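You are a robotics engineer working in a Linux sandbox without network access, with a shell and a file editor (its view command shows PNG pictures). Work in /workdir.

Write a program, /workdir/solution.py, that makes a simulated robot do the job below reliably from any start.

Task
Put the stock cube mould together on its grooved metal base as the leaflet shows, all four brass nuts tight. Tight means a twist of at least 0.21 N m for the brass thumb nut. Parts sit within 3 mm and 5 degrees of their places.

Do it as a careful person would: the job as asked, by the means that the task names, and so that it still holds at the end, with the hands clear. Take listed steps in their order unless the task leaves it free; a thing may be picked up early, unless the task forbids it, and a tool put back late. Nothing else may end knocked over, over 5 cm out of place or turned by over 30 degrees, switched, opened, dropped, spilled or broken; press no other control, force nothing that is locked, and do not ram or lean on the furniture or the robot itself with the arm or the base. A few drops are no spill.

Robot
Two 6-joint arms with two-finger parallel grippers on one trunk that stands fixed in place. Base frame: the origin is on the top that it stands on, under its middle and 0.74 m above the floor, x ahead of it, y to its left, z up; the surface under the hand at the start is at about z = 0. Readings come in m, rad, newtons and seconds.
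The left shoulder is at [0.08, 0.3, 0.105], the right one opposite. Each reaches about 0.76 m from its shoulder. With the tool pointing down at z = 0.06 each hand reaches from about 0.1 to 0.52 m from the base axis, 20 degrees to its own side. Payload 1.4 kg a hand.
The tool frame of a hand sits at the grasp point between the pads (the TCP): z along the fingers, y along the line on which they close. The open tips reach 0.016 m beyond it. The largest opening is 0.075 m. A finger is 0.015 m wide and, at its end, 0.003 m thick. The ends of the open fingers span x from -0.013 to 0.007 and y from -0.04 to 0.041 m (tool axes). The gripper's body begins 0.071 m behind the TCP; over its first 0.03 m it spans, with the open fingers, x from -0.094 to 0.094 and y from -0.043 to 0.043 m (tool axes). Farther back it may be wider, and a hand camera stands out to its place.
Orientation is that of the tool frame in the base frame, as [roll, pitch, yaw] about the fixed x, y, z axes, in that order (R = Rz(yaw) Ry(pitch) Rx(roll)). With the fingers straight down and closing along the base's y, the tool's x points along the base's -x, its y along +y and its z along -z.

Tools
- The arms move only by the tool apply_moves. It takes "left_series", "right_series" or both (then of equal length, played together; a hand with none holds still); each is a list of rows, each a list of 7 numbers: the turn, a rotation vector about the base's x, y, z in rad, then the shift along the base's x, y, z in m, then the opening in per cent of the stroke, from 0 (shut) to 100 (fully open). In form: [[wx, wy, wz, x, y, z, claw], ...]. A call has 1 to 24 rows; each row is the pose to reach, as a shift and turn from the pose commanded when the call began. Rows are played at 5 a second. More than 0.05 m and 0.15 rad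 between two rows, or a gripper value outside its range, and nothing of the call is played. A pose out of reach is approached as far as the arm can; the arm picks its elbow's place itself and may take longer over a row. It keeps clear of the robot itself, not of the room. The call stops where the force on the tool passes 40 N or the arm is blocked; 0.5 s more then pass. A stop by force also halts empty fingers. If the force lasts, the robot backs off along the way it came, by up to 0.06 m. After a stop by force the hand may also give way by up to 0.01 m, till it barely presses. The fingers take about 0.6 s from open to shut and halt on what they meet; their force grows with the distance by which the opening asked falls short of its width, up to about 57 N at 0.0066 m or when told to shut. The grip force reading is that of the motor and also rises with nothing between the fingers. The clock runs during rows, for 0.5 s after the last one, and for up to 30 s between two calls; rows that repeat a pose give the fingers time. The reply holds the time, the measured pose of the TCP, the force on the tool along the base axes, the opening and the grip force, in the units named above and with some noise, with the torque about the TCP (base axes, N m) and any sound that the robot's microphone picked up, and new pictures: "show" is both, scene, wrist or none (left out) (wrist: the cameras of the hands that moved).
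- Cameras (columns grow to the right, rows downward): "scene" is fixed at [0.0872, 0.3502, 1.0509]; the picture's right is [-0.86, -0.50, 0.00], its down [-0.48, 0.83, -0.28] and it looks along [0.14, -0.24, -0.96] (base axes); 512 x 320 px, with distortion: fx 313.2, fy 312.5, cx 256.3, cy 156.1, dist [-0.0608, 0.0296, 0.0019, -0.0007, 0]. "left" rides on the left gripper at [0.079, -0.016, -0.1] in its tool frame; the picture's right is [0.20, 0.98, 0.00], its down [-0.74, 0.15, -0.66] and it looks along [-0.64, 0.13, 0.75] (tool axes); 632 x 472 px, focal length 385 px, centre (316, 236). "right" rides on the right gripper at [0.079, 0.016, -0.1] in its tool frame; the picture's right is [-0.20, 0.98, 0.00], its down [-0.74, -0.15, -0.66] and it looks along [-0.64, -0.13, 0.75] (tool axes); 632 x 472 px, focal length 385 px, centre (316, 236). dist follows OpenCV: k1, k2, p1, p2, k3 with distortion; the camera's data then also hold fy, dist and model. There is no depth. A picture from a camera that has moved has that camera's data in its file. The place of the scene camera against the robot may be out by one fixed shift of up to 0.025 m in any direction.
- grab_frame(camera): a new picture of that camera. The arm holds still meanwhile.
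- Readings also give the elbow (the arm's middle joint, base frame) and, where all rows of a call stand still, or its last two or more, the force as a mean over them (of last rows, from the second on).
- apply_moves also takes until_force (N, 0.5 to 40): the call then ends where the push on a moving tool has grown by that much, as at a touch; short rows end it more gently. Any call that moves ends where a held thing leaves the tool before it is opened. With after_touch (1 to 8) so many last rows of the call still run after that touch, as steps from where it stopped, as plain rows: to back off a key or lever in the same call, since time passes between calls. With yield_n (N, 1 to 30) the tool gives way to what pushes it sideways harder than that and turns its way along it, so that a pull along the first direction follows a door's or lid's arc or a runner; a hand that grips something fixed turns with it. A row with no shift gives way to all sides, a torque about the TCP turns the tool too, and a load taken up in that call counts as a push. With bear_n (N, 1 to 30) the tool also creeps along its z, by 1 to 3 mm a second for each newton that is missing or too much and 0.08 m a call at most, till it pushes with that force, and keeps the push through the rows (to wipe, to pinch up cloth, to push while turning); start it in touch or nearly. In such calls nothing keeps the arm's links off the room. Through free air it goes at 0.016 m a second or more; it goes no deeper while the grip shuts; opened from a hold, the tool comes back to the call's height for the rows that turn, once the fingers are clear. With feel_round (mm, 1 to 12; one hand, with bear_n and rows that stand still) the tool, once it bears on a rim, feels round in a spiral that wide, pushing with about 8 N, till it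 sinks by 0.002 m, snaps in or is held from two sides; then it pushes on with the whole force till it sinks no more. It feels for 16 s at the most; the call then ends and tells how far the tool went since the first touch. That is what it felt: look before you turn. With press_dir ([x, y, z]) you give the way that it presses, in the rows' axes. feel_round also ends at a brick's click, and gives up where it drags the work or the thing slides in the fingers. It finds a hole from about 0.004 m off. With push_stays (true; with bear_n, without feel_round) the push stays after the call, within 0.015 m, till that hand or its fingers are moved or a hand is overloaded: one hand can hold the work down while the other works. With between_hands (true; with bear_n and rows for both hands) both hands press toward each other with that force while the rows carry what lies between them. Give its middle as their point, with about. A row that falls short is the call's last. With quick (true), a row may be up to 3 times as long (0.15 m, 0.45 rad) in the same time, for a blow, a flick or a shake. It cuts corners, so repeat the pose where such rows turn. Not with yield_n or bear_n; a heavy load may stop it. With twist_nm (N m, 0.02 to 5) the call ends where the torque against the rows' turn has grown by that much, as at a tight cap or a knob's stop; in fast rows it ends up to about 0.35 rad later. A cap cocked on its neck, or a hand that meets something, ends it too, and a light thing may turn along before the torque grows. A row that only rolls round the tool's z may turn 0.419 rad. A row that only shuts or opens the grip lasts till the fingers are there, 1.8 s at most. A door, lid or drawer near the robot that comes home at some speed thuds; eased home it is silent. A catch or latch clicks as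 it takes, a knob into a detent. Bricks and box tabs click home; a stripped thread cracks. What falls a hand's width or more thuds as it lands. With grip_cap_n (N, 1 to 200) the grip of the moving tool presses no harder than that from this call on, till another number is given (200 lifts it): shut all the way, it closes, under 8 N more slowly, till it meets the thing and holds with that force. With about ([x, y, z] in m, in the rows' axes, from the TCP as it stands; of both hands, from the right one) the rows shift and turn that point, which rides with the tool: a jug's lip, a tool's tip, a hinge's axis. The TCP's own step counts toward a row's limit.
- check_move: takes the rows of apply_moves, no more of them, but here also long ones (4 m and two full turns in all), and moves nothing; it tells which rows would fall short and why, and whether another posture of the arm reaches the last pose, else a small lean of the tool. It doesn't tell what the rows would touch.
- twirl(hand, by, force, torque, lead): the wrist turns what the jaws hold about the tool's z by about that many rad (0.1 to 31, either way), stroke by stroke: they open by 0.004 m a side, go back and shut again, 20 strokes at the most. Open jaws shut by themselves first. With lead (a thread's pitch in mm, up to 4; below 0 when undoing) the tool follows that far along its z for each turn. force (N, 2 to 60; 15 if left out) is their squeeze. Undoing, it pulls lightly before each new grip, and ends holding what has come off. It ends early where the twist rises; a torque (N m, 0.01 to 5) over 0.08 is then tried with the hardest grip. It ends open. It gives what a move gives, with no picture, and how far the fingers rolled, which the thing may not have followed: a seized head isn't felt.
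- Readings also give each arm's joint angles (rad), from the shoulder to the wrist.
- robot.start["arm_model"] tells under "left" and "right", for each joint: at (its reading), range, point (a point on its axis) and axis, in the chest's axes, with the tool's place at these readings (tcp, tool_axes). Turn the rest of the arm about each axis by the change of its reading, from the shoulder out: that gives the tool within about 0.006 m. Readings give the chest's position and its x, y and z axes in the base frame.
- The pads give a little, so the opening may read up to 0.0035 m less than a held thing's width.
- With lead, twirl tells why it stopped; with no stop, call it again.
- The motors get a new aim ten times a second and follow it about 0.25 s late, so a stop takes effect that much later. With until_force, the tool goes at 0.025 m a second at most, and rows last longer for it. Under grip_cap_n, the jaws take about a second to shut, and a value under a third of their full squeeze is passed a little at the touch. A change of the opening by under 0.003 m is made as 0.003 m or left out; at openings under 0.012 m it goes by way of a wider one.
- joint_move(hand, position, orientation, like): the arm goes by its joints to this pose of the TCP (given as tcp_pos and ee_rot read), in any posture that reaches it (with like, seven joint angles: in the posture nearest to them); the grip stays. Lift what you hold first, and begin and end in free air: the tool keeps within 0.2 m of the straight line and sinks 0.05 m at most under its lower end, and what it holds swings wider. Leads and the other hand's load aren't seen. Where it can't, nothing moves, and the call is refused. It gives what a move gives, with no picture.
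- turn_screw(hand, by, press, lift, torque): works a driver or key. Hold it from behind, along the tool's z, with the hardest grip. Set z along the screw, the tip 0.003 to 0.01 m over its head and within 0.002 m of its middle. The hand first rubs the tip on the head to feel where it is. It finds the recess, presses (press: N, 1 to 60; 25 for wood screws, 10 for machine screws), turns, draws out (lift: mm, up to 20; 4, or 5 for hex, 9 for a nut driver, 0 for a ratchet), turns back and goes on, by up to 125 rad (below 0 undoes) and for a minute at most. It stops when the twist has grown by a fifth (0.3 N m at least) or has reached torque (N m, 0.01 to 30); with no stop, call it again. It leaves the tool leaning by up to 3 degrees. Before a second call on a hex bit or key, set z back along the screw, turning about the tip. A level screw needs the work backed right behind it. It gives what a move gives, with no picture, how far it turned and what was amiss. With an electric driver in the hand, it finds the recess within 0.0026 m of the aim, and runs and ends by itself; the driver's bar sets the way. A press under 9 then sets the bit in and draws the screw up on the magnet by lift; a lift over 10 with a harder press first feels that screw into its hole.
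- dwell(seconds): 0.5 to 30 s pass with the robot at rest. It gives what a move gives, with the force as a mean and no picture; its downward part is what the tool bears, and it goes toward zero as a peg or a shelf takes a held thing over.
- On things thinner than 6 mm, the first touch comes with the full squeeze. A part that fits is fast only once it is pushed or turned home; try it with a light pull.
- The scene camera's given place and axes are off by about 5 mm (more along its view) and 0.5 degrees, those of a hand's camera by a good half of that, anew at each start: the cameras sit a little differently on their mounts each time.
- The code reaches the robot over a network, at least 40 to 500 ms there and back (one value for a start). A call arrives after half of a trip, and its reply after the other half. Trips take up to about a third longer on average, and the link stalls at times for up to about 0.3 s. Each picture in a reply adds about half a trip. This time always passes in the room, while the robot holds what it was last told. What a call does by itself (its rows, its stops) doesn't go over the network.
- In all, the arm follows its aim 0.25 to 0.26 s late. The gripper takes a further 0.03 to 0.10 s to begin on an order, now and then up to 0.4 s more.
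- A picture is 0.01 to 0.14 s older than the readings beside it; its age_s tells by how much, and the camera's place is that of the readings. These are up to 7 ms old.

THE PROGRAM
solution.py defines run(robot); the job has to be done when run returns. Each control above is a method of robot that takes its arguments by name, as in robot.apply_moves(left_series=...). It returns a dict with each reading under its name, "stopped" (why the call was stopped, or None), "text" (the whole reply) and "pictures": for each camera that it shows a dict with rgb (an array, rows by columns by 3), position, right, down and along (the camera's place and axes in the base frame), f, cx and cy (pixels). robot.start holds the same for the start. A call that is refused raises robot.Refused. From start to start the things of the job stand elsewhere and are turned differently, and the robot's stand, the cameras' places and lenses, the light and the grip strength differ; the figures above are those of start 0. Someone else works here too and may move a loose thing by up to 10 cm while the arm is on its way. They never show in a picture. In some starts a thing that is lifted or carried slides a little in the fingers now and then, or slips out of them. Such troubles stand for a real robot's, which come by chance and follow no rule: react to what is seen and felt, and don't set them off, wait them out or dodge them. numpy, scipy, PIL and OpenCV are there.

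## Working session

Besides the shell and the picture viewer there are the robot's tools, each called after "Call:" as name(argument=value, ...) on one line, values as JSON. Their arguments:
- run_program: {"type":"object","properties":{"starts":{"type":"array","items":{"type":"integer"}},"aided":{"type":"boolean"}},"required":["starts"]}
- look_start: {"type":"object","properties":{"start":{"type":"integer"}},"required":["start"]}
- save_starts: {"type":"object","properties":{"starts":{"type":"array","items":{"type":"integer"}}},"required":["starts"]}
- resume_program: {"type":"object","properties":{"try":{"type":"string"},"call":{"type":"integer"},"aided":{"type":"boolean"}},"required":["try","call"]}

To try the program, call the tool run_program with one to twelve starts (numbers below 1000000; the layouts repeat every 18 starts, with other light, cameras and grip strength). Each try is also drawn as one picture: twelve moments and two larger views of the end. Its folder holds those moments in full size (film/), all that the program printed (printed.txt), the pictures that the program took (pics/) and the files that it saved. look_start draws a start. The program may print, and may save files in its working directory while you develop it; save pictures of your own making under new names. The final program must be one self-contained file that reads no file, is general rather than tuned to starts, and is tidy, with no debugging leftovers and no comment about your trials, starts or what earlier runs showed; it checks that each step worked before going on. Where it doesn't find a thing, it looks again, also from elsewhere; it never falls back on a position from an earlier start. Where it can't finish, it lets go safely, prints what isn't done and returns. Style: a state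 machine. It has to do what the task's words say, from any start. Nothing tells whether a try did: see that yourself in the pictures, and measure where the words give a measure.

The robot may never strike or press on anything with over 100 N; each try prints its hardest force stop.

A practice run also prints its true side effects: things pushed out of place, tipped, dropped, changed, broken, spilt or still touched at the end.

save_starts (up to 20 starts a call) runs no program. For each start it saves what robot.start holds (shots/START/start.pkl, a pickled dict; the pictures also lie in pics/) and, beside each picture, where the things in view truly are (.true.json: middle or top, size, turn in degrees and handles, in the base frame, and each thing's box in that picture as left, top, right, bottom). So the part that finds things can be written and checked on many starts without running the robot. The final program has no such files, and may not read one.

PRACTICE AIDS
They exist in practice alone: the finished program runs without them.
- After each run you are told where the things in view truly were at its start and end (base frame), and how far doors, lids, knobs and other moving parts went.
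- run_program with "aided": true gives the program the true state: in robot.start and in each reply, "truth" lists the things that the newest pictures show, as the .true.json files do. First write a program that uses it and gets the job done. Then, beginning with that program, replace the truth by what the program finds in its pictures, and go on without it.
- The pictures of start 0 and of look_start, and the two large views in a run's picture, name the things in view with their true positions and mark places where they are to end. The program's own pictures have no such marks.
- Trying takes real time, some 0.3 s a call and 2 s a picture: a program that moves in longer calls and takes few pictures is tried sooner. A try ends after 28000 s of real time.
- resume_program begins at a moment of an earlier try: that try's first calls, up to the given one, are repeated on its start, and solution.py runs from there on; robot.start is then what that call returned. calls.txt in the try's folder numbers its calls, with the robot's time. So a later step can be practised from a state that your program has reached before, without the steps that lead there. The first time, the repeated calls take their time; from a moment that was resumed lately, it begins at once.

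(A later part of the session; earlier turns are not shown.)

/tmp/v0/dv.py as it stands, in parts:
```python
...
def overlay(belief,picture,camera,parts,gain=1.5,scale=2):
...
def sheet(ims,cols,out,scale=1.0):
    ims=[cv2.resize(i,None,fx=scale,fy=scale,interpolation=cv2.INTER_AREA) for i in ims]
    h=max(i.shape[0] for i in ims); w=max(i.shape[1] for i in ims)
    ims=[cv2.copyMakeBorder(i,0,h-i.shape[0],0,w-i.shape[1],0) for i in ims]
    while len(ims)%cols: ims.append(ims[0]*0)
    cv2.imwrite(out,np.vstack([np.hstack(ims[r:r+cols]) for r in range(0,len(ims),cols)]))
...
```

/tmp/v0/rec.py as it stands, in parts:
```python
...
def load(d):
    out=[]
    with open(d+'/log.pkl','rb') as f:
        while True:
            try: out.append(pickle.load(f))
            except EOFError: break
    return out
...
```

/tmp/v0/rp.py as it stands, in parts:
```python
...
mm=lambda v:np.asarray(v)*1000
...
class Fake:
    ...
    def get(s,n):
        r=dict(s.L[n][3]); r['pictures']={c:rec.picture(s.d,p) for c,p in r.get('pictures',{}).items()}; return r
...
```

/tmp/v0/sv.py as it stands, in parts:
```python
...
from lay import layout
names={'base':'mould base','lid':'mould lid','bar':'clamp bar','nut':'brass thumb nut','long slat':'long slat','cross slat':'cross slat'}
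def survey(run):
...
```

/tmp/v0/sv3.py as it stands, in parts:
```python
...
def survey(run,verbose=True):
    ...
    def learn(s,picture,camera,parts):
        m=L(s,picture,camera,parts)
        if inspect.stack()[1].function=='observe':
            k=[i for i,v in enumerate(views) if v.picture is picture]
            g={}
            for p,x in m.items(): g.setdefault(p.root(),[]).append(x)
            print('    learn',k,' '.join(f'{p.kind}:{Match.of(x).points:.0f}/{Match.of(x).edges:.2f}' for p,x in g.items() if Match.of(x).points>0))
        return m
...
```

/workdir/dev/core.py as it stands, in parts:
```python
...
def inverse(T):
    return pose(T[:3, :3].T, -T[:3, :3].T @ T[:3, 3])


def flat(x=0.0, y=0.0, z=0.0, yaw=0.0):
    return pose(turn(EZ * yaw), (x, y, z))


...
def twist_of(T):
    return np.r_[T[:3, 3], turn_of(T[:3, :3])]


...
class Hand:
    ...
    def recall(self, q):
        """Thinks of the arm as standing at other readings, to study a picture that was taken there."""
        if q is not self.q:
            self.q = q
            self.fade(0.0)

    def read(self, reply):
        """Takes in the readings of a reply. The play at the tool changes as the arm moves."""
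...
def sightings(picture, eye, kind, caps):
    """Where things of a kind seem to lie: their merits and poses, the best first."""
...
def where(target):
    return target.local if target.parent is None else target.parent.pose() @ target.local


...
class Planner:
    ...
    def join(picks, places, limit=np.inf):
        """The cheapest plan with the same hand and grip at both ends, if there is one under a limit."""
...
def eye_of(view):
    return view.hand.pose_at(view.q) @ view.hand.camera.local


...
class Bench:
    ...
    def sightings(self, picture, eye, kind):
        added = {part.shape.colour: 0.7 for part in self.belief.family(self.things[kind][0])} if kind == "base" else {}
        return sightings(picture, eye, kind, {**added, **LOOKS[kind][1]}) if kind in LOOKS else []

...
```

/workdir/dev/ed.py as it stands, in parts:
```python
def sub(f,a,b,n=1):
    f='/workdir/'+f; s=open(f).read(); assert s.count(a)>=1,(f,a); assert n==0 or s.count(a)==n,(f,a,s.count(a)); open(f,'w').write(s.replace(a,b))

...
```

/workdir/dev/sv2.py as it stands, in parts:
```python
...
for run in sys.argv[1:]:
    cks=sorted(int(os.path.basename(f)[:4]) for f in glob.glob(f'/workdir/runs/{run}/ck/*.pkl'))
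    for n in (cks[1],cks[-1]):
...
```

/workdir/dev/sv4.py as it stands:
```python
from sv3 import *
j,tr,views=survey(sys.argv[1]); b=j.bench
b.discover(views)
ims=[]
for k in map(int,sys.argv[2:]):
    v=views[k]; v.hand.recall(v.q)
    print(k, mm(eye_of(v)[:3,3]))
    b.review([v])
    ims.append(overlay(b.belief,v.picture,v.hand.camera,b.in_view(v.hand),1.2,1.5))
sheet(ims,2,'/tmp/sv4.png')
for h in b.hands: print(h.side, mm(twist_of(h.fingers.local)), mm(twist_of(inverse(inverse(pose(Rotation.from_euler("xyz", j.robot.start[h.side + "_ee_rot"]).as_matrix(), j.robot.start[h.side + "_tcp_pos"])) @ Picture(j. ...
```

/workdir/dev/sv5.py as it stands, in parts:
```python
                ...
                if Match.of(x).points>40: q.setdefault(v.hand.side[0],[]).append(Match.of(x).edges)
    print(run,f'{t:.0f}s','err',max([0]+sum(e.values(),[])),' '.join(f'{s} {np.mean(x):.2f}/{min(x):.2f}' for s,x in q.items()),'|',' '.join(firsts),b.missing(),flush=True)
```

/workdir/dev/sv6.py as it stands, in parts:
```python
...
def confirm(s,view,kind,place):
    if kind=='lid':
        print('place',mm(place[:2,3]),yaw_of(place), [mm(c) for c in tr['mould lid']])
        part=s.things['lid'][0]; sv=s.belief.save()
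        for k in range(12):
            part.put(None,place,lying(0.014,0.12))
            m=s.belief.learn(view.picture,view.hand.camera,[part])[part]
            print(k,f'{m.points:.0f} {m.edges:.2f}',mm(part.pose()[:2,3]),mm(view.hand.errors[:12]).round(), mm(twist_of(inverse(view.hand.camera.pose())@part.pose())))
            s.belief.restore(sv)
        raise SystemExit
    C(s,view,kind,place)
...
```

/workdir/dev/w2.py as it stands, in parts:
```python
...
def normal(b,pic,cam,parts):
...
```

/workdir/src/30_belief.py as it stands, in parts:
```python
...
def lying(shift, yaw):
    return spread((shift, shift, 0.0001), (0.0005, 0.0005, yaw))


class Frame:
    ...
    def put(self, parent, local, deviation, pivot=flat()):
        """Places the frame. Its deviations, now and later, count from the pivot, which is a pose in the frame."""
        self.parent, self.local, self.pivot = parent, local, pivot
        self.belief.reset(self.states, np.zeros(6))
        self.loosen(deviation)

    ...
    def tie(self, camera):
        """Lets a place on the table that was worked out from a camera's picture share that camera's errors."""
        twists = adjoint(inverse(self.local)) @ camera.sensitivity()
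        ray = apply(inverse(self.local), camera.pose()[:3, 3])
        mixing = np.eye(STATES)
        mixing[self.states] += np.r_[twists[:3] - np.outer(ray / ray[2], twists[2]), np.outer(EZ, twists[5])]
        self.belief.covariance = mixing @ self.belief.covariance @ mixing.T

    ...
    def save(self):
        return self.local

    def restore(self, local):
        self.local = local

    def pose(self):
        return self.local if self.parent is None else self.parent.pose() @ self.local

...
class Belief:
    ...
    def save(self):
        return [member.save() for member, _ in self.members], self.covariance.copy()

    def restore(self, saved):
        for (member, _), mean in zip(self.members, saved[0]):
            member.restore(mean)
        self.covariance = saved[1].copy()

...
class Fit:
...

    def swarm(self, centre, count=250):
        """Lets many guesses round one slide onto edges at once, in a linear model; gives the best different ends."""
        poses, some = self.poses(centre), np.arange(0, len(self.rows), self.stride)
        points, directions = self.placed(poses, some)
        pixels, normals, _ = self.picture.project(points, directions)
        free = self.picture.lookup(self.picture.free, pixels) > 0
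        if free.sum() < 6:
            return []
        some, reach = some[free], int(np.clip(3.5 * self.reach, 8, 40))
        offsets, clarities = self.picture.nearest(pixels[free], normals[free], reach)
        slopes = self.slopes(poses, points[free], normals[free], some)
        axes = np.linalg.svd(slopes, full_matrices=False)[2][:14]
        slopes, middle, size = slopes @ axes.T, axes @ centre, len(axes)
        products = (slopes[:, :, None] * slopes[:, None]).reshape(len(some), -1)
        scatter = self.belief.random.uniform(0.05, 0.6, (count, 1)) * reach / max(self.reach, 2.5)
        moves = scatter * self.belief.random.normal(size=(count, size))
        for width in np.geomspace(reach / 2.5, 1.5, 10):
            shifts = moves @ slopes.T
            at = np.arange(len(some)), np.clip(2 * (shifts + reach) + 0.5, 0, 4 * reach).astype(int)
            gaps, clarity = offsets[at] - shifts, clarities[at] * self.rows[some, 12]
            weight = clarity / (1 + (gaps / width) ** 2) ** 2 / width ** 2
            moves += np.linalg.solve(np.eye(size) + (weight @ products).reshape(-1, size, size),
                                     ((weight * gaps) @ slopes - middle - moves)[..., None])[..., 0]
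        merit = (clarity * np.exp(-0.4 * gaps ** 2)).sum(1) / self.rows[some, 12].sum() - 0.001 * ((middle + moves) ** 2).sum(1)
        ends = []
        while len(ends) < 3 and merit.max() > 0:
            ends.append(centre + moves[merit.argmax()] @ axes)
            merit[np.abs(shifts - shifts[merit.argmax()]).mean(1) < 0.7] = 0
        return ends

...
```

```bash
pkill -f sv5.py; cd /workdir/dev && sed -i "s/'err',max(\[0\]+sum(e.values(),\[\]))/'err',max([0]+[x for x in sum(e.values(),[]) if x<45])/" sv5.py && cp sv5.py /tmp/v0/ && mkdir -p /tmp/v1 && cp core.py rp.py dv.py rec.py sv.py sv3.py sv5.py lay.py /tmp/v1/ && for v in v0 v1; do (cd /tmp/$v && OMP_NUM_THREADS=1 python3 sv5.py $(cat /tmp/list) > /tmp/sv5_$v.txt 2>&1 ) & done; wait
```

```text
(no output)
```

```bash
pgrep -af sv5; wc -l /tmp/sv5_v*.txt; tail -3 /tmp/sv5_v*.txt; ls /tmp/v1
```

```text
 10 /tmp/sv5_v0.txt
 10 /tmp/sv5_v1.txt
 20 total
core.py
dv.py
lay.py
rec.py
rp.py
sv.py
sv3.py
sv5.pytail: option used in invalid context -- 3
```

```bash
cat /tmp/sv5_v0.txt; cd /workdir/dev; head -12 lay.py
```

```text
Traceback (most recent call last):
  File "/tmp/v0/sv5.py", line 1, in <module>
    from sv3 import *
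  File "/tmp/v0/sv3.py", line 3, in <module>
    from sv import names
  File "/tmp/v0/sv.py", line 3, in <module>
    from lay import layout
  File "/tmp/v0/lay.py", line 2, in <module>
    from vis import planar
ModuleNotFoundError: No module named 'vis'
import json, pickle, numpy as np
from vis import planar
def layout(i):
    th=[]
    for c in ['scene','left','right']:
        for t in json.load(open(f'/workdir/shots/{i}/pics/000_{c}.true.json'))['things']:
            if not any(t['name']==u['name'] and t['centre']==u['centre'] for u in th): th.append(t)
    d={}
    for t in th: d.setdefault(t['name'],[]).append(planar(t['centre'][0],t['centre'][1],np.radians(t['yaw'])))
    return d
def start(i): return pickle.load(open(f'/workdir/shots/{i}/start.pkl','rb'))
```

```bash
cd /workdir/dev; sed -i '/from lay import layout/d' sv.py /tmp/v0/sv.py /tmp/v1/sv.py; for v in v0 v1; do (cd /tmp/$v && OMP_NUM_THREADS=1 python3 sv5.py $(cat /tmp/list) > /tmp/sv5_$v.txt 2>&1 ) & done; wait; wc -l /tmp/sv5_v*.txt
```

```text
Still running in the background as job /tmp/bash_jobs.1000/573ad0407208 (pid 13850).
```

```bash
cd /tmp; cat > /workdir/dev/cmp5.py <<'EOF'
import sys,re
L=[{l.split()[0]:l.strip() for l in open(f'/tmp/sv5_{v}.txt')} for v in sys.argv[1:]]
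for k in L[0]:
    if 'skip' in L[0][k]: continue
    print(k.ljust(13),' || '.join((re.sub(r'\|.*\[','[',d.get(k,'-').split(' ',1)[-1]).replace("'",'').replace(' rack','')).ljust(52) for d in L))
print(sum('skip' in v for v in L[0].values()),'skipped', set(v.split(' ',1)[1] for v in L[0].values() if 'skip' in v))
EOF
python3 /workdir/dev/cmp5.py v0 v1
```

```text
020_start10   21s err 5 l 0.83/0.76 r 0.86/0.79 [base]             || 21s err 5 l 0.84/0.77 r 0.86/0.76 [base]            
020_start8    21s err 3 l 0.89/0.84 r 0.88/0.79 [cross]            || 20s err 3 l 0.89/0.83 r 0.88/0.79 [cross]           
025_start109  21s err 4 l 0.91/0.86 r 0.90/0.85 []                 || 21s err 4 l 0.91/0.86 r 0.90/0.85 []                
025_start115  19s err 33 l 0.87/0.85 r 0.84/0.75 []                || 19s err 31 l 0.87/0.85 r 0.84/0.76 []               
025_start121  20s err 3 l 0.89/0.78 r 0.91/0.72 [nut]              || 20s err 22 l 0.89/0.77 r 0.91/0.72 [nut]            
025_start123  20s err 17 l 0.82/0.51 r 0.85/0.33 [cross]           || 19s err 3 l 0.88/0.82 r 0.88/0.82 [cross]           
027_start213  20s err 7 l 0.85/0.79 r 0.89/0.75 [cross]            || 20s err 3 l 0.86/0.79 r 0.91/0.85 [cross]           
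028_start220  21s err 2 l 0.87/0.85 r 0.90/0.85 [cross]            || 21s err 2 l 0.87/0.84 r 0.90/0.86 [cross]           
028_start222  19s err 10 l 0.94/0.91 r 0.86/0.80 []                || 19s err 10 l 0.94/0.91 r 0.86/0.80 []               
028_start223  18s err 5 l 0.83/0.80 r 0.86/0.76 [cross]            || 18s err 30 l 0.82/0.80 r 0.86/0.76 []               
028_start224  19s err 5 l 0.87/0.73 r 0.86/0.73 [cross, nut]       || 19s err 5 l 0.87/0.74 r 0.86/0.74 [cross, nut]      
028_start226  21s err 13 l 0.77/0.60 r 0.83/0.62 [base]            || 22s err 13 l 0.77/0.60 r 0.83/0.63 [base]           
028_start232  22s err 4 l 0.89/0.87 r 0.85/0.75 []                 || 21s err 4 l 0.89/0.87 r 0.85/0.70 []                
028_start233  21s err 2 l 0.87/0.82 r 0.88/0.83 []                 || 21s err 1 l 0.87/0.82 r 0.88/0.83 []                
031_start306  24s err 17 l 0.86/0.59 r 0.78/0.54 [base]            || 25s err 9 l 0.87/0.80 r 0.73/0.34 [base]            
031_start309  22s err 3 l 0.85/0.80 r 0.91/0.84 []                 || 20s err 4 l 0.84/0.80 r 0.91/0.84 []                
031_start314  21s err 4 l 0.80/0.67 r 0.80/0.66 [cross, nut]       || 21s err 4 l 0.80/0.67 r 0.80/0.69 [cross, nut]      
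031_start315  21s err 4 l 0.85/0.80 r 0.84/0.69 []                 || 21s err 3 l 0.85/0.80 r 0.84/0.69 []                
031_start316  20s err 5 l 0.86/0.74 r 0.90/0.85 [base]             || 20s err 4 l 0.86/0.74 r 0.90/0.83 [base]            
031_start319  24s err 3 l 0.81/0.75 r 0.83/0.71 [nut]              || 23s err 3 l 0.81/0.75 r 0.83/0.71 [nut]             
035_start370  24s err 6 l 0.84/0.72 r 0.81/0.67 [base, lid]        || 24s err 5 l 0.85/0.72 r 0.81/0.65 [base, lid]       
035_start411  20s err 27 l 0.78/0.37 r 0.79/0.51 [cross]           || 18s err 2 l 0.90/0.87 r 0.89/0.84 [cross]           
035_start414  23s err 10 l 0.85/0.78 r 0.80/0.58 [cross]           || 24s err 10 l 0.85/0.78 r 0.76/0.46 [cross]          
035_start415  23s err 4 l 0.86/0.82 r 0.88/0.82 [nut]              || 24s err 4 l 0.87/0.82 r 0.88/0.82 [nut]             
035_start417  21s err 3 l 0.87/0.82 r 0.90/0.80 []                 || 20s err 5 l 0.87/0.82 r 0.90/0.80 []                
035_start423  20s err 3 l 0.90/0.86 r 0.88/0.75 []                 || 20s err 3 l 0.90/0.86 r 0.87/0.75 []                
035_start426  33s err 3 l 0.84/0.78 r 0.80/0.72 [cross]            || 32s err 4 l 0.83/0.77 r 0.79/0.68 [cross]           
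035_start428  24s err 6 l 0.91/0.88 r 0.84/0.76 [cross]            || 27s err 7 l 0.91/0.87 r 0.84/0.76 [cross]           
32 skipped {"skip FileNotFoundError(2, 'No such file or directory')"}
```

```bash
cd /workdir/dev; (OMP_NUM_THREADS=1 python3 sv3.py 031_start306 > /tmp/a.txt &) ; OMP_NUM_THREADS=1 python3 sv3.py 035_start414 > /tmp/b.txt; sleep 2; for f in a b; do sed "s/'//g; s/  */ /g; s/\. / /g" /tmp/$f.txt | cut -c1-170 | head -44; echo ......; tail -8 /tmp/$f.txt | sed "s/'//g; s/  */ /g; s/\. / /g" | cut -c1-200; echo; done
```

```text
{mould base: [[371.0, 114.0]], long slat: [[263.0, 357.0], [190.0, 410.0], [214.0, 392.0], [238.0, 375.0]], cross slat: [[451.0, 484.0], [456.0, 357.0], [452.0, 452.0], [
 learn [2] base:475/0.41
 learn [2] base:477/0.40
confirm no {base: [40]} [0 0 0 0 0 0 0 0 0 0 0 0.]
 learn [9] lid:161/0.78
 learn [9] lid:161/0.78
confirm OK {lid: [14]} [ 0 0 -7 -42 -4 -3 -11 -1 2 3 -6 0.]
 learn [7] lid:82/0.83
review OK {lid: [16]} [ 0 3 -8 -61 -20 -4 -16 -3 3 -9 3 0.]
 learn [8] lid:130/0.75
 learn [8] lid:129/0.78
review OK {lid: [15]} [ 0 6 -8 -61 -21 -1 -16 -4 5 -7 3 0.]
 learn [9] lid:162/0.79
 learn [9] lid:162/0.79
review OK {lid: [14]} [ 0 7 -8 -63 -20 3 -17 -4 5 -8 3 0.]
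 learn [10] lid:86/0.74
 learn [10] lid:84/0.77
review OK {lid: [17]} [ 0 6 -8 -61 -23 -11 -16 -4 5 -9 1 0.]
 learn [3] cross rack:851/0.45
 learn [3] cross rack:820/0.43
confirm no {lid: [17], cross slat: [82]} [ 0 6 -8 -61 -23 -11 -16 -4 5 -9 1 0.]
 learn [3] cross rack:676/0.90
confirm OK {lid: [17], cross slat: [4]} [ 0 6 -8 -61 -23 -11 -16 -4 5 -9 1 0.]
 learn [2] cross rack:447/0.95
review OK {lid: [17], cross slat: [3]} [ 0 6 -8 -61 -23 -11 -16 -4 5 -9 1 0.]
 learn [3] cross rack:675/0.90
review OK {lid: [17], cross slat: [3]} [ 0 6 -8 -61 -23 -11 -16 -4 5 -9 1 0.]
 learn [4] cross rack:518/0.93
review OK {lid: [17], cross slat: [2]} [ 0 6 -8 -61 -23 -11 -16 -4 5 -9 1 0.]
 learn [5] cross rack:115/0.91
review OK {lid: [17], cross slat: [2]} [ 0 6 -8 -61 -23 -11 -16 -4 5 -9 1 0.]
 learn [3] cross rack:674/0.90 long rack:943/0.83
confirm OK {lid: [17], long slat: [0], cross slat: [2]} [ 0 6 -8 -61 -23 -11 -16 -4 5 -9 1 0.]
 learn [2] cross rack:445/0.95 long rack:761/0.88
review OK {lid: [17], long slat: [0], cross slat: [2]} [ 0 6 -8 -61 -23 -11 -16 -4 5 -9 1 0.]
 learn [3] cross rack:674/0.90 long rack:941/0.84
review OK {lid: [17], long slat: [0], cross slat: [2]} [ 0 6 -8 -61 -23 -11 -16 -4 5 -9 1 0.]
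 learn [4] cross rack:518/0.93 long rack:1007/0.84
review OK {lid: [17], long slat: [0], cross slat: [1]} [ 0 6 -8 -61 -23 -11 -16 -4 5 -9 1 0.]
 learn [5] cross rack:115/0.91 long rack:694/0.84
review OK {lid: [17], long slat: [0], cross slat: [2]} [ 0 6 -8 -61 -23 -11 -16 -4 5 -9 1 0.]
 learn [6] long rack:398/0.91
review OK {lid: [17], long slat: [0], cross slat: [1]} [ 0 6 -8 -61 -23 -11 -16 -4 5 -9 1 0.]
 learn [7] lid:82/0.82
......
 learn [8] lid:129/0.72 bar:180/0.89 bar:38/0.99 nut:85/0.40 nut:86/0.87
review OK {lid: [9], bar: [2, 2], nut: [7, 180, 247, 4], long slat: [0], cross slat: [3]} [ -2 8 -10 -60 -17 7 -16 -3 4 -4 1 -6.]
 learn [9] lid:160/0.73 bar:125/0.73 bar:217/0.70 nut:18/0.44
 learn [9] lid:160/0.74 bar:124/0.76 bar:216/0.70 nut:18/0.51
review OK {lid: [9], bar: [2, 2], nut: [7, 179, 246, 5], long slat: [1], cross slat: [3]} [ -1 9 -11 -60 -16 10 -16 -3 4 -3 1 -6.]
 learn [10] lid:82/0.64 bar:31/0.44 bar:230/0.79 nut:85/0.86
 learn [10] lid:82/0.69 bar:31/0.45 bar:230/0.80 nut:85/0.87
review OK {lid: [9], bar: [2, 2], nut: [7, 179, 246, 5], long slat: [1], cross slat: [3]} [ -2 9 -12 -59 -16 8 -16 -3 3 -3 1 -6.]

{mould base: [[371.0, 114.0]], long slat: [[263.0, 357.0], [190.0, 410.0], [214.0, 392.0], [238.0, 375.0]], cross slat: [[451.0, 484.0], [456.0, 357.0], [452.0, 452.0], [
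 learn [1] base:339/0.48
 learn [1] base:326/0.51
confirm no {base: [17]} [0 0 0 0 0 0 0 0 0 0 0 0.]
 learn [2] base:385/0.83
confirm OK {base: [7]} [0 0 0 0 0 0 0 0 0 0 0 0.]
 learn [0] base:259/0.78
 learn [0] base:260/0.78
review OK {base: [3]} [0 0 0 0 0 0 0 0 0 0 0 0.]
 learn [1] base:358/0.86
review OK {base: [3]} [0 0 0 0 0 0 0 0 0 0 0 0.]
 learn [2] base:385/0.83
review OK {base: [3]} [0 0 0 0 0 0 0 0 0 0 0 0.]
 learn [3] base:141/0.81
review OK {base: [3]} [0 0 0 0 0 0 0 0 0 0 0 0.]
 learn [9] lid:167/0.79
 learn [9] lid:167/0.79
confirm OK {base: [3], lid: [16]} [ 0 1 -7 -44 -6 -2 -12 -1 2 3 -6 0.]
 learn [1] base:358/0.86
review OK {base: [3], lid: [16]} [ 0 1 -7 -44 -6 -2 -12 -1 2 3 -6 0.]
 learn [7] lid:93/0.81
review OK {base: [3], lid: [15]} [ 0 3 -8 -62 -15 7 -17 -3 3 -6 3 0.]
 learn [8] lid:128/0.72
 learn [8] lid:129/0.77
review OK {base: [3], lid: [13]} [ 0 6 -8 -63 -16 11 -17 -3 5 -4 3 0.]
 learn [9] lid:167/0.80
review OK {base: [3], lid: [13]} [ 0 7 -8 -64 -15 13 -17 -3 5 -5 3 0.]
 learn [10] lid:75/0.73
 learn [10] lid:75/0.80
review OK {base: [3], lid: [16]} [ 0 6 -8 -62 -19 -3 -17 -3 5 -5 0 1.]
 learn [3] base:141/0.81 cross rack:715/0.50
 learn [3] base:141/0.81 cross rack:647/0.47
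confirm OK {base: [3], lid: [16], cross slat: [89]} [ 0 6 -8 -62 -19 -3 -17 -3 5 -5 0 1.]
 learn [3] base:142/0.82 cross rack:722/0.51
 learn [3] base:142/0.82 cross rack:670/0.49
confirm OK {base: [7], lid: [16], cross slat: [91]} [ 0 6 -8 -62 -19 -3 -17 -3 5 -5 0 1.]
 learn [4] base:30/0.88 cross rack:442/0.48
 learn [4] base:38/0.84 cross rack:425/0.50
confirm no {base: [3], lid: [16], cross slat: [87]} [ 0 6 -8 -62 -19 -3 -17 -3 5 -5 0 1.]
 learn [4] base:30/0.87 long rack:1018/0.86
confirm OK {base: [3], lid: [16], long slat: [2]} [ 0 6 -8 -62 -19 -3 -17 -3 5 -5 0 1.]
 learn [2] base:385/0.83 long rack:669/0.85
review OK {base: [3], lid: [16], long slat: [2]} [ 0 6 -8 -62 -19 -3 -17 -3 5 -5 0 1.]
 learn [3] base:140/0.81 long rack:946/0.84
......
 learn [8] lid:129/0.72 bar:36/1.00 bar:153/0.92 nut:86/0.43 nut:86/0.87
review OK {base: [4], lid: [9], bar: [3, 1], nut: [3, 246, 180, 5], long slat: [2]} [ -1 11 -8 -68 -9 29 -18 -2 5 -3 2 -1.]
 learn [9] lid:166/0.79 bar:220/0.70 bar:186/0.82 nut:36/0.54
 learn [9] lid:166/0.79 bar:220/0.69 bar:185/0.82 nut:36/0.53
review OK {base: [4], lid: [10], bar: [3, 1], nut: [3, 246, 180, 5], long slat: [2]} [ -1 11 -9 -68 -9 32 -18 -3 5 -2 2 -0.]
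 learn [10] lid:75/0.67 bar:230/0.78 bar:10/0.24 nut:85/0.84
 learn [10] lid:75/0.68 bar:230/0.78 bar:10/0.22 nut:85/0.84
review OK {base: [4], lid: [10], bar: [3, 1], nut: [3, 246, 180, 5], long slat: [2]} [ -1 11 -9 -68 -9 32 -18 -3 5 -2 2 0.]
```

```bash
cd /workdir/dev; OMP_NUM_THREADS=1 python3 sv4.py 035_start414 7 8 9 10; head -1 /tmp/b.txt | cut -c230-600
```

```text
7 [  43.8 -229.8  250.6]
8 [  77.3 -226.1  249.2]
9 [  96.4 -257.9  249.2]
10 [ 115.9 -281.6  252.8]
left [-0. -0. -0.  0.  0.  0.] [ 1.3 -2.1  3.1  0.9  0.7  0.3]
right [-0.  -0.   0.  -0.   0.1  0. ] [ 2.2  0.5 -4.   0.1 -0.  -0.7]
p bar': [[272.0, -346.0], [157.0, -202.0]], 'brass thumb nut': [[508.0, 71.0], [281.0, -148.0]]}
```

View /tmp/sv4.png

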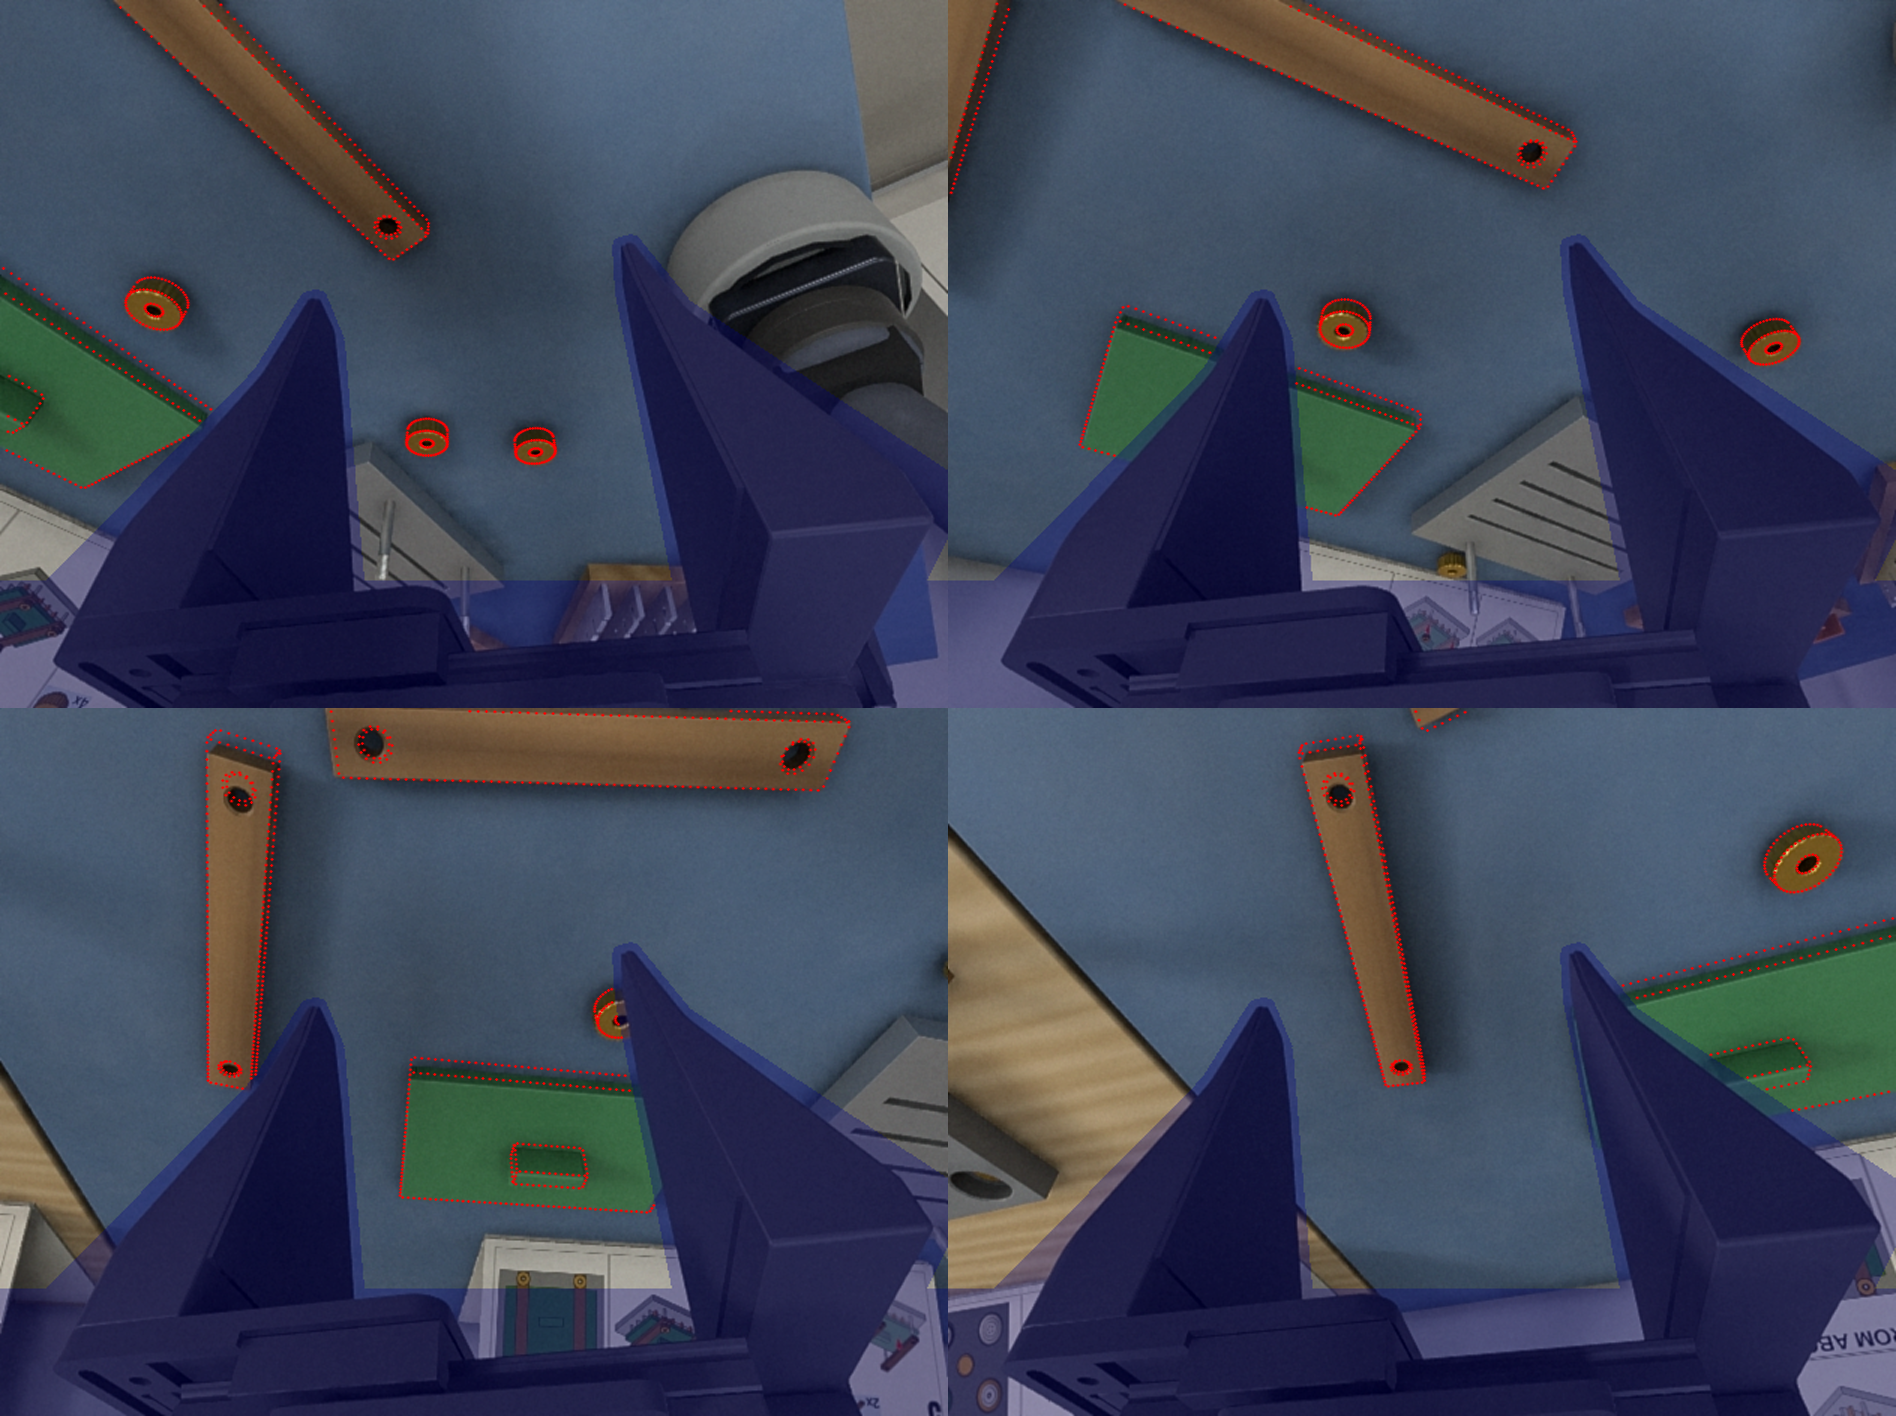

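```bash
cd /workdir && python3 - <<'EOF'
import sys; sys.path.insert(0,'dev')
from ed import sub
sub('src/30_belief.py','''        axes = np.linalg.svd(slopes, full_matrices=False)[2][:14]
''','''        gains, axes = (rows[:14] for rows in np.linalg.svd(slopes / np.sqrt(len(some)), full_matrices=False)[1:])
''')
sub('src/30_belief.py','''        moves = scatter * self.belief.random.normal(size=(count, size))
        for width in np.geomspace(reach / 2.5, 1.5, 10):''','''        # Every other guess strays only in ways that hardly show, as these can put an edge onto its neighbour.
        subtle = np.arange(count)[:, None] % 2 == 0
        moves = np.where(subtle, np.minimum(1.5 / (gains + 1e-6), 1.2), scatter) * self.belief.random.normal(size=(count, size))
        for width in np.geomspace(np.where(subtle, 2.5, reach / 2.5), 1.5, 10):''')
sub('src/30_belief.py','count=250','count=400')
EOF
python3 dev/build.py; cd dev; (OMP_NUM_THREADS=1 python3 sv5.py 031_start306 028_start226 028_start222 &) ; OMP_NUM_THREADS=1 python3 sv5.py 035_start414 035_start411 035_start370; sleep 3
```

```text
035_start414 23s err 10 l 0.85/0.78 r 0.79/0.65 | l:ba83 r:li79 l:lo86 r:ba80 r:ba92 r:nu85 l:nu84 l:nu81 l:nu85 ['cross rack']
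031_start306 26s err 8 l 0.88/0.81 r 0.74/0.36 | r:li78 l:cr90 l:lo83 r:ba88 r:ba82 r:nu87 r:nu88 r:nu85 l:nu81 ['base']
035_start411 19s err 2 l 0.90/0.87 r 0.89/0.84 | l:ba89 r:li71 l:lo89 r:ba81 r:ba92 r:nu90 r:nu89 l:nu92 l:nu86 ['cross rack']
028_start226 24s err 28 l 0.79/0.67 r 0.80/0.33 | r:li74 l:cr83 l:lo80 r:ba89 r:ba89 r:nu89 r:nu91 r:nu89 r:nu85 ['base']
035_start370 23s err 28 l 0.85/0.72 r 0.73/0.29 | r:li76 l:cr87 l:lo87 r:ba87 r:ba83 r:nu83 r:nu84 r:nu76 r:nu82 ['base']
```

```bash
cd /workdir/dev && cat > sv7.py <<'EOF'
from sv3 import *
import glob,os
run=sys.argv[1]
j,tr,views=survey(run); b=j.bench
cks=sorted(glob.glob(f'/workdir/runs/{run}/ck/*.pkl'))
end=pickle.load(open(cks[-1],'rb'))
yaw=[np.radians(t['yaw']) for n in range(50) if n in j.robot.L for t in j.robot.L[n][3].get('truth') or [] if t['name']=='mould lid'][0]
part=b.things['lid'][0]; ims=[]
for k in map(int,sys.argv[2:]):
  for mode in (0,1):
    v=views[k]; sv=b.belief.save(); v.hand.recall(v.q)
    if mode: v.hand.errors[:16]=end.bench.hands[b.hands.index(v.hand)].errors[:16]
    place=flat(*list(tr['mould lid'])[0],0,yaw) if mode else b.sightings(v.picture,eye_of(v),'lid')[0][1]
    part.put(None,place,lying(0.014,0.12)); part.tie(v.hand.camera)
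    m=b.belief.learn(v.picture,v.hand.camera,[part])[part]
    print(k,f'{m.points:.0f} {m.edges:.2f}',mm(place[:2,3]),mm(part.pose()[:2,3]),mm(v.hand.errors[:12]).round(), mm(twist_of(inverse(v.hand.camera.pose())@part.pose())), mm(v.hand.camera.pose()[:3,3]), mm(v.hand.camera.pose()[2,:3]))
    ims.append(overlay(b.belief,v.picture,v.hand.camera,[part],1.6,3)[500:1200,200:1500])
    b.belief.restore(sv)
sheet(ims,2,'/tmp/sv4.png',0.75)
EOF
OMP_NUM_THREADS=1 python3 sv7.py 035_start414 9 8
```

```text
9 167 0.79 [ 370. -166.] [ 394.1 -155.5] [  0.   1.  -7. -44.  -6.  -2. -12.  -1.   2.   3.  -6.   0.] [   48.2    51.6   397.1 -2372.4  -149.3   -78.9] [  96.7 -264.4  249.7] [  13.6  693.1 -720.7]
9 170 0.86 [ 409. -160.] [ 405.9 -155.9] [ -8.  13.   8. -93.  -9.  35. -22.   2.   8.  -8.  -7.   1.] [  47.4   54.4  403.8 -177.9 2844.1 1174.5] [  92.7 -251.7  247. ] [  10.8  706.1 -708.1]
8 126 0.88 [ 386. -174.] [ 410.  -153.6] [  0.  -4.  -8. -52.   7.  -1. -14.   1.  -0.   2.  -4.   0.] [ -118.7    48.4   398.9 -2284.7  -610.6  -263.3] [  80.2 -231.5  246.4] [   5.9  711.9 -702.3]
8 126 0.94 [ 409. -160.] [ 406.7 -153.9] [ -8.  12.   8. -92.  -2.  34. -22.   3.   8. -10.  -7.   1.] [-118.6   48.4  398.8 -703.1 2627.7 1098.9] [  73.7 -218.3  245.9] [   7.3  713.3 -700.9]
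```

View /tmp/sv4.png

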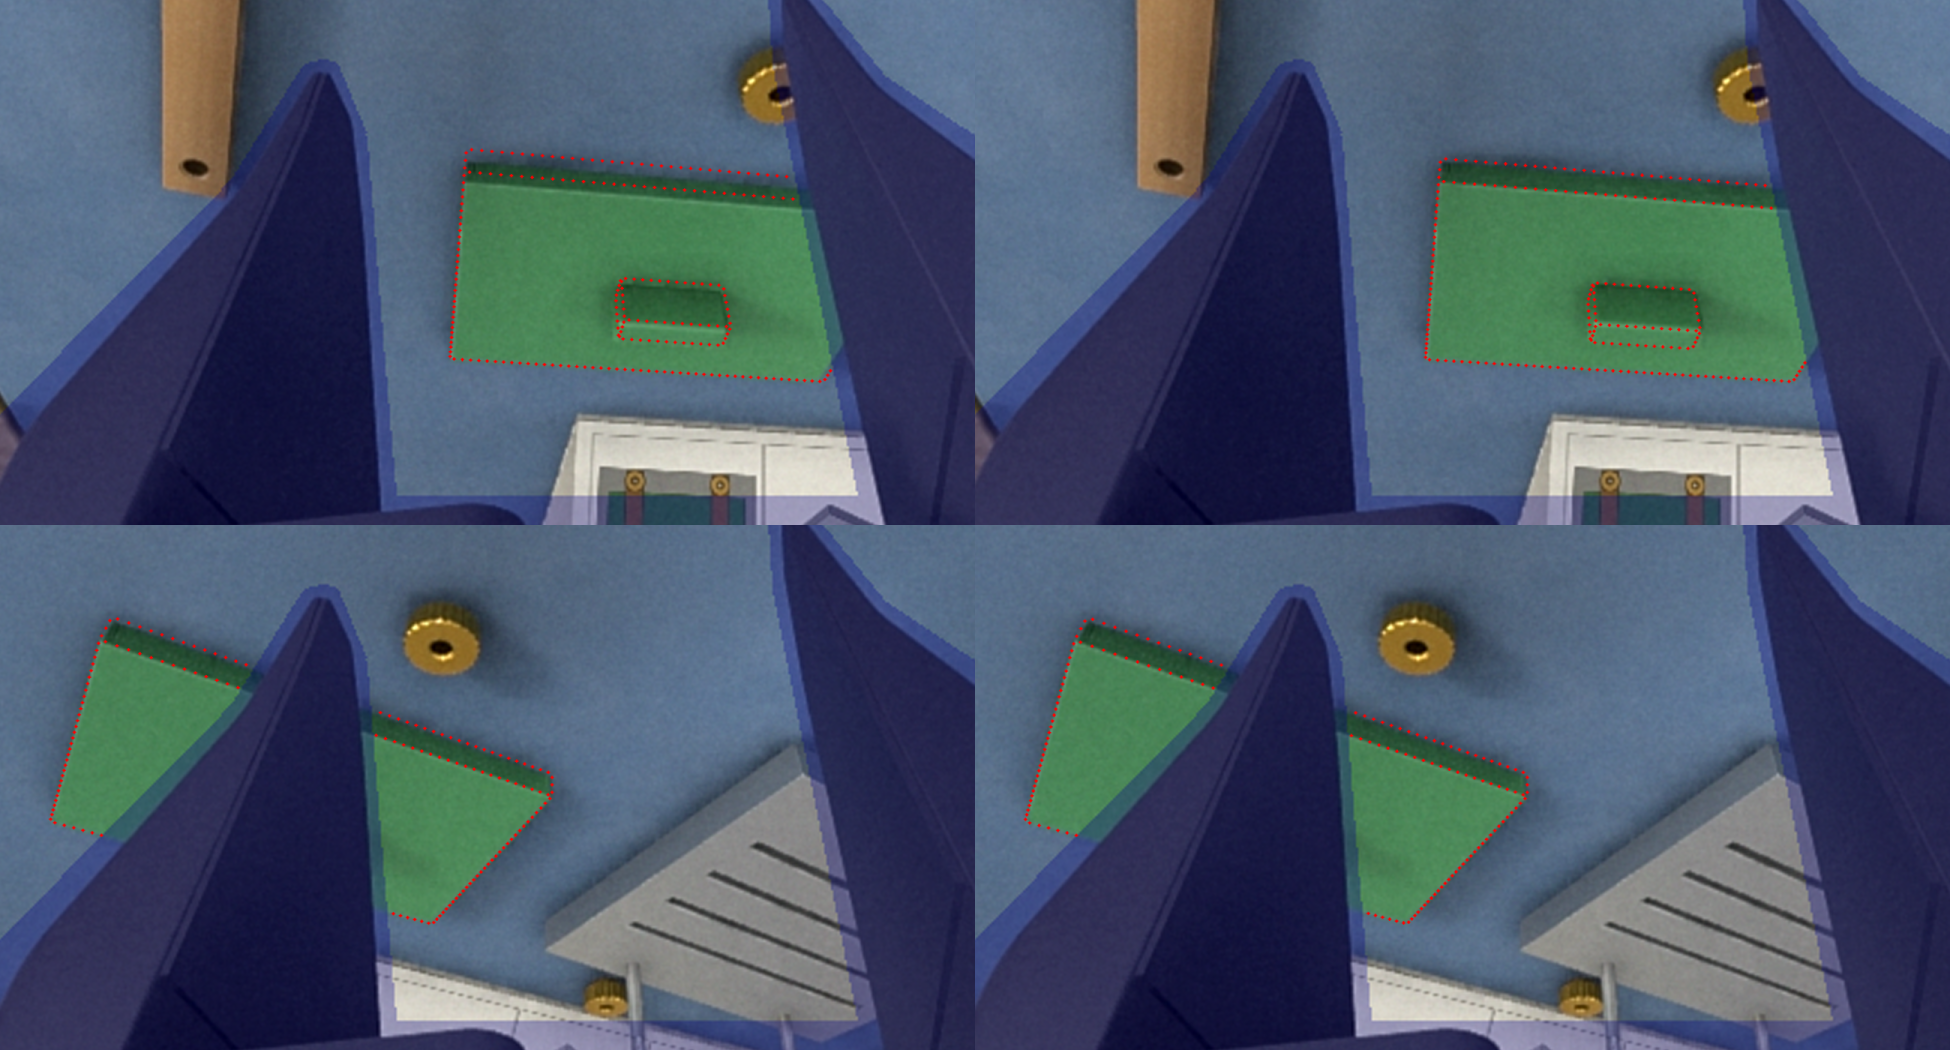

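```bash
cd /workdir && python3 - <<'EOF'
import sys; sys.path.insert(0,'dev')
from ed import sub
sub('src/30_belief.py','''        gains, axes = (rows[:14] for rows in np.linalg.svd(slopes / np.sqrt(len(some)), full_matrices=False)[1:])
''','''        axes = np.linalg.svd(slopes, full_matrices=False)[2][:14]
''')
sub('src/30_belief.py','''        # Every other guess strays only in ways that hardly show, as these can put an edge onto its neighbour.
        subtle = np.arange(count)[:, None] % 2 == 0
        moves = np.where(subtle, np.minimum(1.5 / (gains + 1e-6), 1.2), scatter) * self.belief.random.normal(size=(count, size))
        for width in np.geomspace(np.where(subtle, 2.5, reach / 2.5), 1.5, 10):''','''        moves = scatter * self.belief.random.normal(size=(count, size))
        for width in np.geomspace(reach / 2.5, 1.5, 10):''')
sub('src/30_belief.py','count=400','count=250')
EOF
python3 dev/build.py; diff dev/core.py /tmp/v1/core.py && echo same
cd dev; grep -v skip /tmp/sv5_v0.txt | cut -d' ' -f1 > /tmp/list; echo "035_start197 035_start316 028_start195" | tr ' ' '\n' >> /tmp/list
python3 - <<'EOF'
s=open('sv5.py').read()
s=s.replace("    b=j.bench\n","    b=j.bench; b.belief.random=np.random.default_rng(int(os.environ.get('SEED',0)))\n")
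s=s.replace("max([0]+[x for x in sum(e.values(),[]) if x<45])","'/'.join(str(max(e.get(k,[0]))) for k in ('base','lid','bar'))")
open('sv5.py','w').write(s)
EOF
cp sv5.py /tmp/v0; cp sv5.py /tmp/v1
for v in v0 v1; do (cd /tmp/$v; for s in 1 2; do SEED=$s OMP_NUM_THREADS=1 python3 sv5.py $(cat /tmp/list) > /tmp/sv5_${v}_$s.txt 2>&1; done ) & done; wait
```

```text
same
Still running in the background as job /tmp/bash_jobs.1000/08e8149b0144 (pid 14146).
```

```bash
while pgrep -f sv5.py >/dev/null; do sleep 5; done; cd /tmp; python3 - <<'EOF'
import re
V=['v0_1','v0_2','v1_1','v1_2']
L=[{l.split()[0]:l.strip() for l in open(f'/tmp/sv5_{v}.txt')} for v in V]
for k in L[0]:
    if 'skip' in L[0][k]: continue
    print(k[9:].ljust(4),'|'.join((re.sub(r'\|.*\[','[',d.get(k,'-').split('err ',1)[-1]).replace("'",'').replace(' rack','').replace('0.','').replace('l ','').replace('r ','').replace('cross','c').replace('base','b').replace('nut','n').replace(', ','')).ljust(27) for d in L))
EOF
```

```text
10   0/28/3 83/75 76/32 [b]     |0/13/8 83/76 80/56 [b]     |0/26/5 83/75 78/38 [b]     |0/10/7 84/77 79/56 [b]     
8    1/3/2 89/84 88/79 [c]      |1/3/2 89/84 88/79 [c]      |2/3/2 89/84 88/79 [c]      |2/3/2 89/83 88/79 [c]      
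109  3/4/3 91/86 90/85 []       |4/4/3 91/86 90/85 []       |3/4/3 91/86 90/85 []       |3/4/3 91/86 90/85 []       
115  5/8/7 86/81 84/76 []       |4/7/7 87/85 84/76 []       |4/7/7 87/85 84/76 []       |4/7/7 87/85 84/76 []       
121  3/4/3 89/78 91/73 [n]      |2/3/2 89/77 91/72 [n]      |2/3/2 89/78 91/73 [n]      |2/3/2 89/78 91/72 [n]      
123  7/16/13 83/58 84/48 [c]    |4/7/5 87/82 87/74 [c]      |1/2/1 88/82 88/82 [c]      |2/2/1 88/82 88/82 [c]      
213  4/7/4 85/79 89/75 [c]      |4/7/4 85/78 89/75 [c]      |2/2/1 86/79 91/86 [c]      |2/2/1 86/79 91/85 [c]      
220  1/2/0 87/85 90/85 [c]      |2/1/3 87/84 90/85 [c]      |1/2/0 87/85 90/86 [c]      |1/2/0 87/85 90/86 [c]      
222  9/10/9 94/91 86/80 []      |9/10/9 94/91 86/80 []      |9/10/8 94/91 86/79 []      |9/10/8 94/91 86/80 []      
223  4/5/5 83/80 86/75 [c]      |4/5/5 83/80 86/76 [c]      |5/7/7 83/80 86/75 []       |5/7/7 83/80 86/76 []       
224  4/5/4 87/73 86/73 [cn]     |4/5/4 87/72 86/72 [cn]     |4/5/4 87/73 86/74 [cn]     |4/5/4 87/72 86/73 [cn]     
226  0/27/6 79/67 80/47 [b]     |0/19/4 77/57 84/57 [b]     |0/26/4 76/58 77/36 [b]     |0/19/3 77/60 84/57 [b]     
232  4/3/3 89/87 85/76 []       |4/3/3 89/87 85/75 []       |4/4/4 89/87 85/69 []       |4/4/4 89/87 85/70 []       
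233  1/2/1 87/82 88/83 []       |1/2/1 87/82 88/83 []       |1/1/1 87/82 88/83 []       |1/1/1 87/82 88/83 []       
306  0/12/1 85/44 78/57 [b]     |0/13/1 86/59 78/55 [b]     |0/11/1 86/47 80/60 [b]     |0/12/1 86/59 80/61 [b]     
309  2/3/2 85/80 91/84 []       |2/3/2 85/80 91/85 []       |3/4/3 84/80 91/84 []       |3/4/4 83/61 90/83 []       
314  3/4/2 80/66 80/68 [cn]     |2/4/2 81/68 80/60 [cn]     |3/4/2 80/66 80/69 [cn]     |3/4/2 80/65 80/69 [cn]     
315  1/3/2 85/80 84/70 []       |1/3/2 85/80 84/69 []       |1/3/2 85/80 84/70 []       |1/3/2 85/80 84/69 []       
316  0/10/8 85/75 82/60 [b]     |0/5/4 85/75 90/85 [b]      |0/13/4 86/75 84/59 [b]     |0/4/3 86/75 90/83 [b]      
319  1/2/2 81/75 83/71 [n]      |1/2/2 81/75 83/71 [n]      |0/2/2 81/76 83/71 [n]      |0/2/2 81/75 83/71 [n]      
370  0/27/5 84/72 75/35 [b]     |0/24/8 84/72 75/43 [b]     |0/27/5 84/72 75/43 [b]     |0/23/25 84/72 73/37 [b]    
411  6/17/8 90/86 80/56 [c]     |8/29/13 83/54 77/39 [c]    |1/2/1 90/87 89/84 [c]      |1/2/1 90/87 89/84 [c]      
414  4/10/3 85/78 80/59 [c]     |4/11/3 84/77 80/62 [c]     |4/10/2 84/78 79/64 [c]     |3/10/3 85/78 79/64 [c]     
415  2/3/3 87/82 88/82 [n]      |2/4/3 86/81 88/82 []       |2/3/3 87/82 88/82 [n]      |2/3/3 86/82 88/82 [n]      
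417  3/3/2 87/82 90/80 []       |3/3/2 87/82 90/80 []       |4/5/4 87/82 90/81 []       |4/5/4 87/82 90/80 []       
423  1/3/2 90/86 87/74 []       |1/2/1 90/86 88/75 []       |1/3/2 90/86 87/74 []       |1/3/2 90/86 87/75 []       
426  2/3/2 84/78 80/72 [c]      |2/3/2 84/78 80/72 [c]      |3/4/2 83/77 79/69 [c]      |3/4/2 83/77 79/68 [c]      
428  6/5/5 91/88 84/76 [c]      |6/5/4 91/89 85/78 [c]      |6/5/5 91/87 84/76 [c]      |6/5/4 91/88 85/78 [c]      
197  4/5/56 76/37 76/04 []      |4/5/56 77/51 76/04 []      |4/4/4 81/77 82/73 []       |4/4/4 81/76 82/71 []       
316  0/12/4 86/74 85/64 [b]     |0/24/7 85/73 78/47 [b]     |0/11/3 86/73 85/63 [b]     |0/24/4 85/74 73/31 [b]     
195  5/8/5 90/87 89/79 [c]      |5/10/8 87/56 84/41 [c]     |2/4/2 90/87 89/80 [c]      |2/4/2 90/87 89/81 [c]      
```

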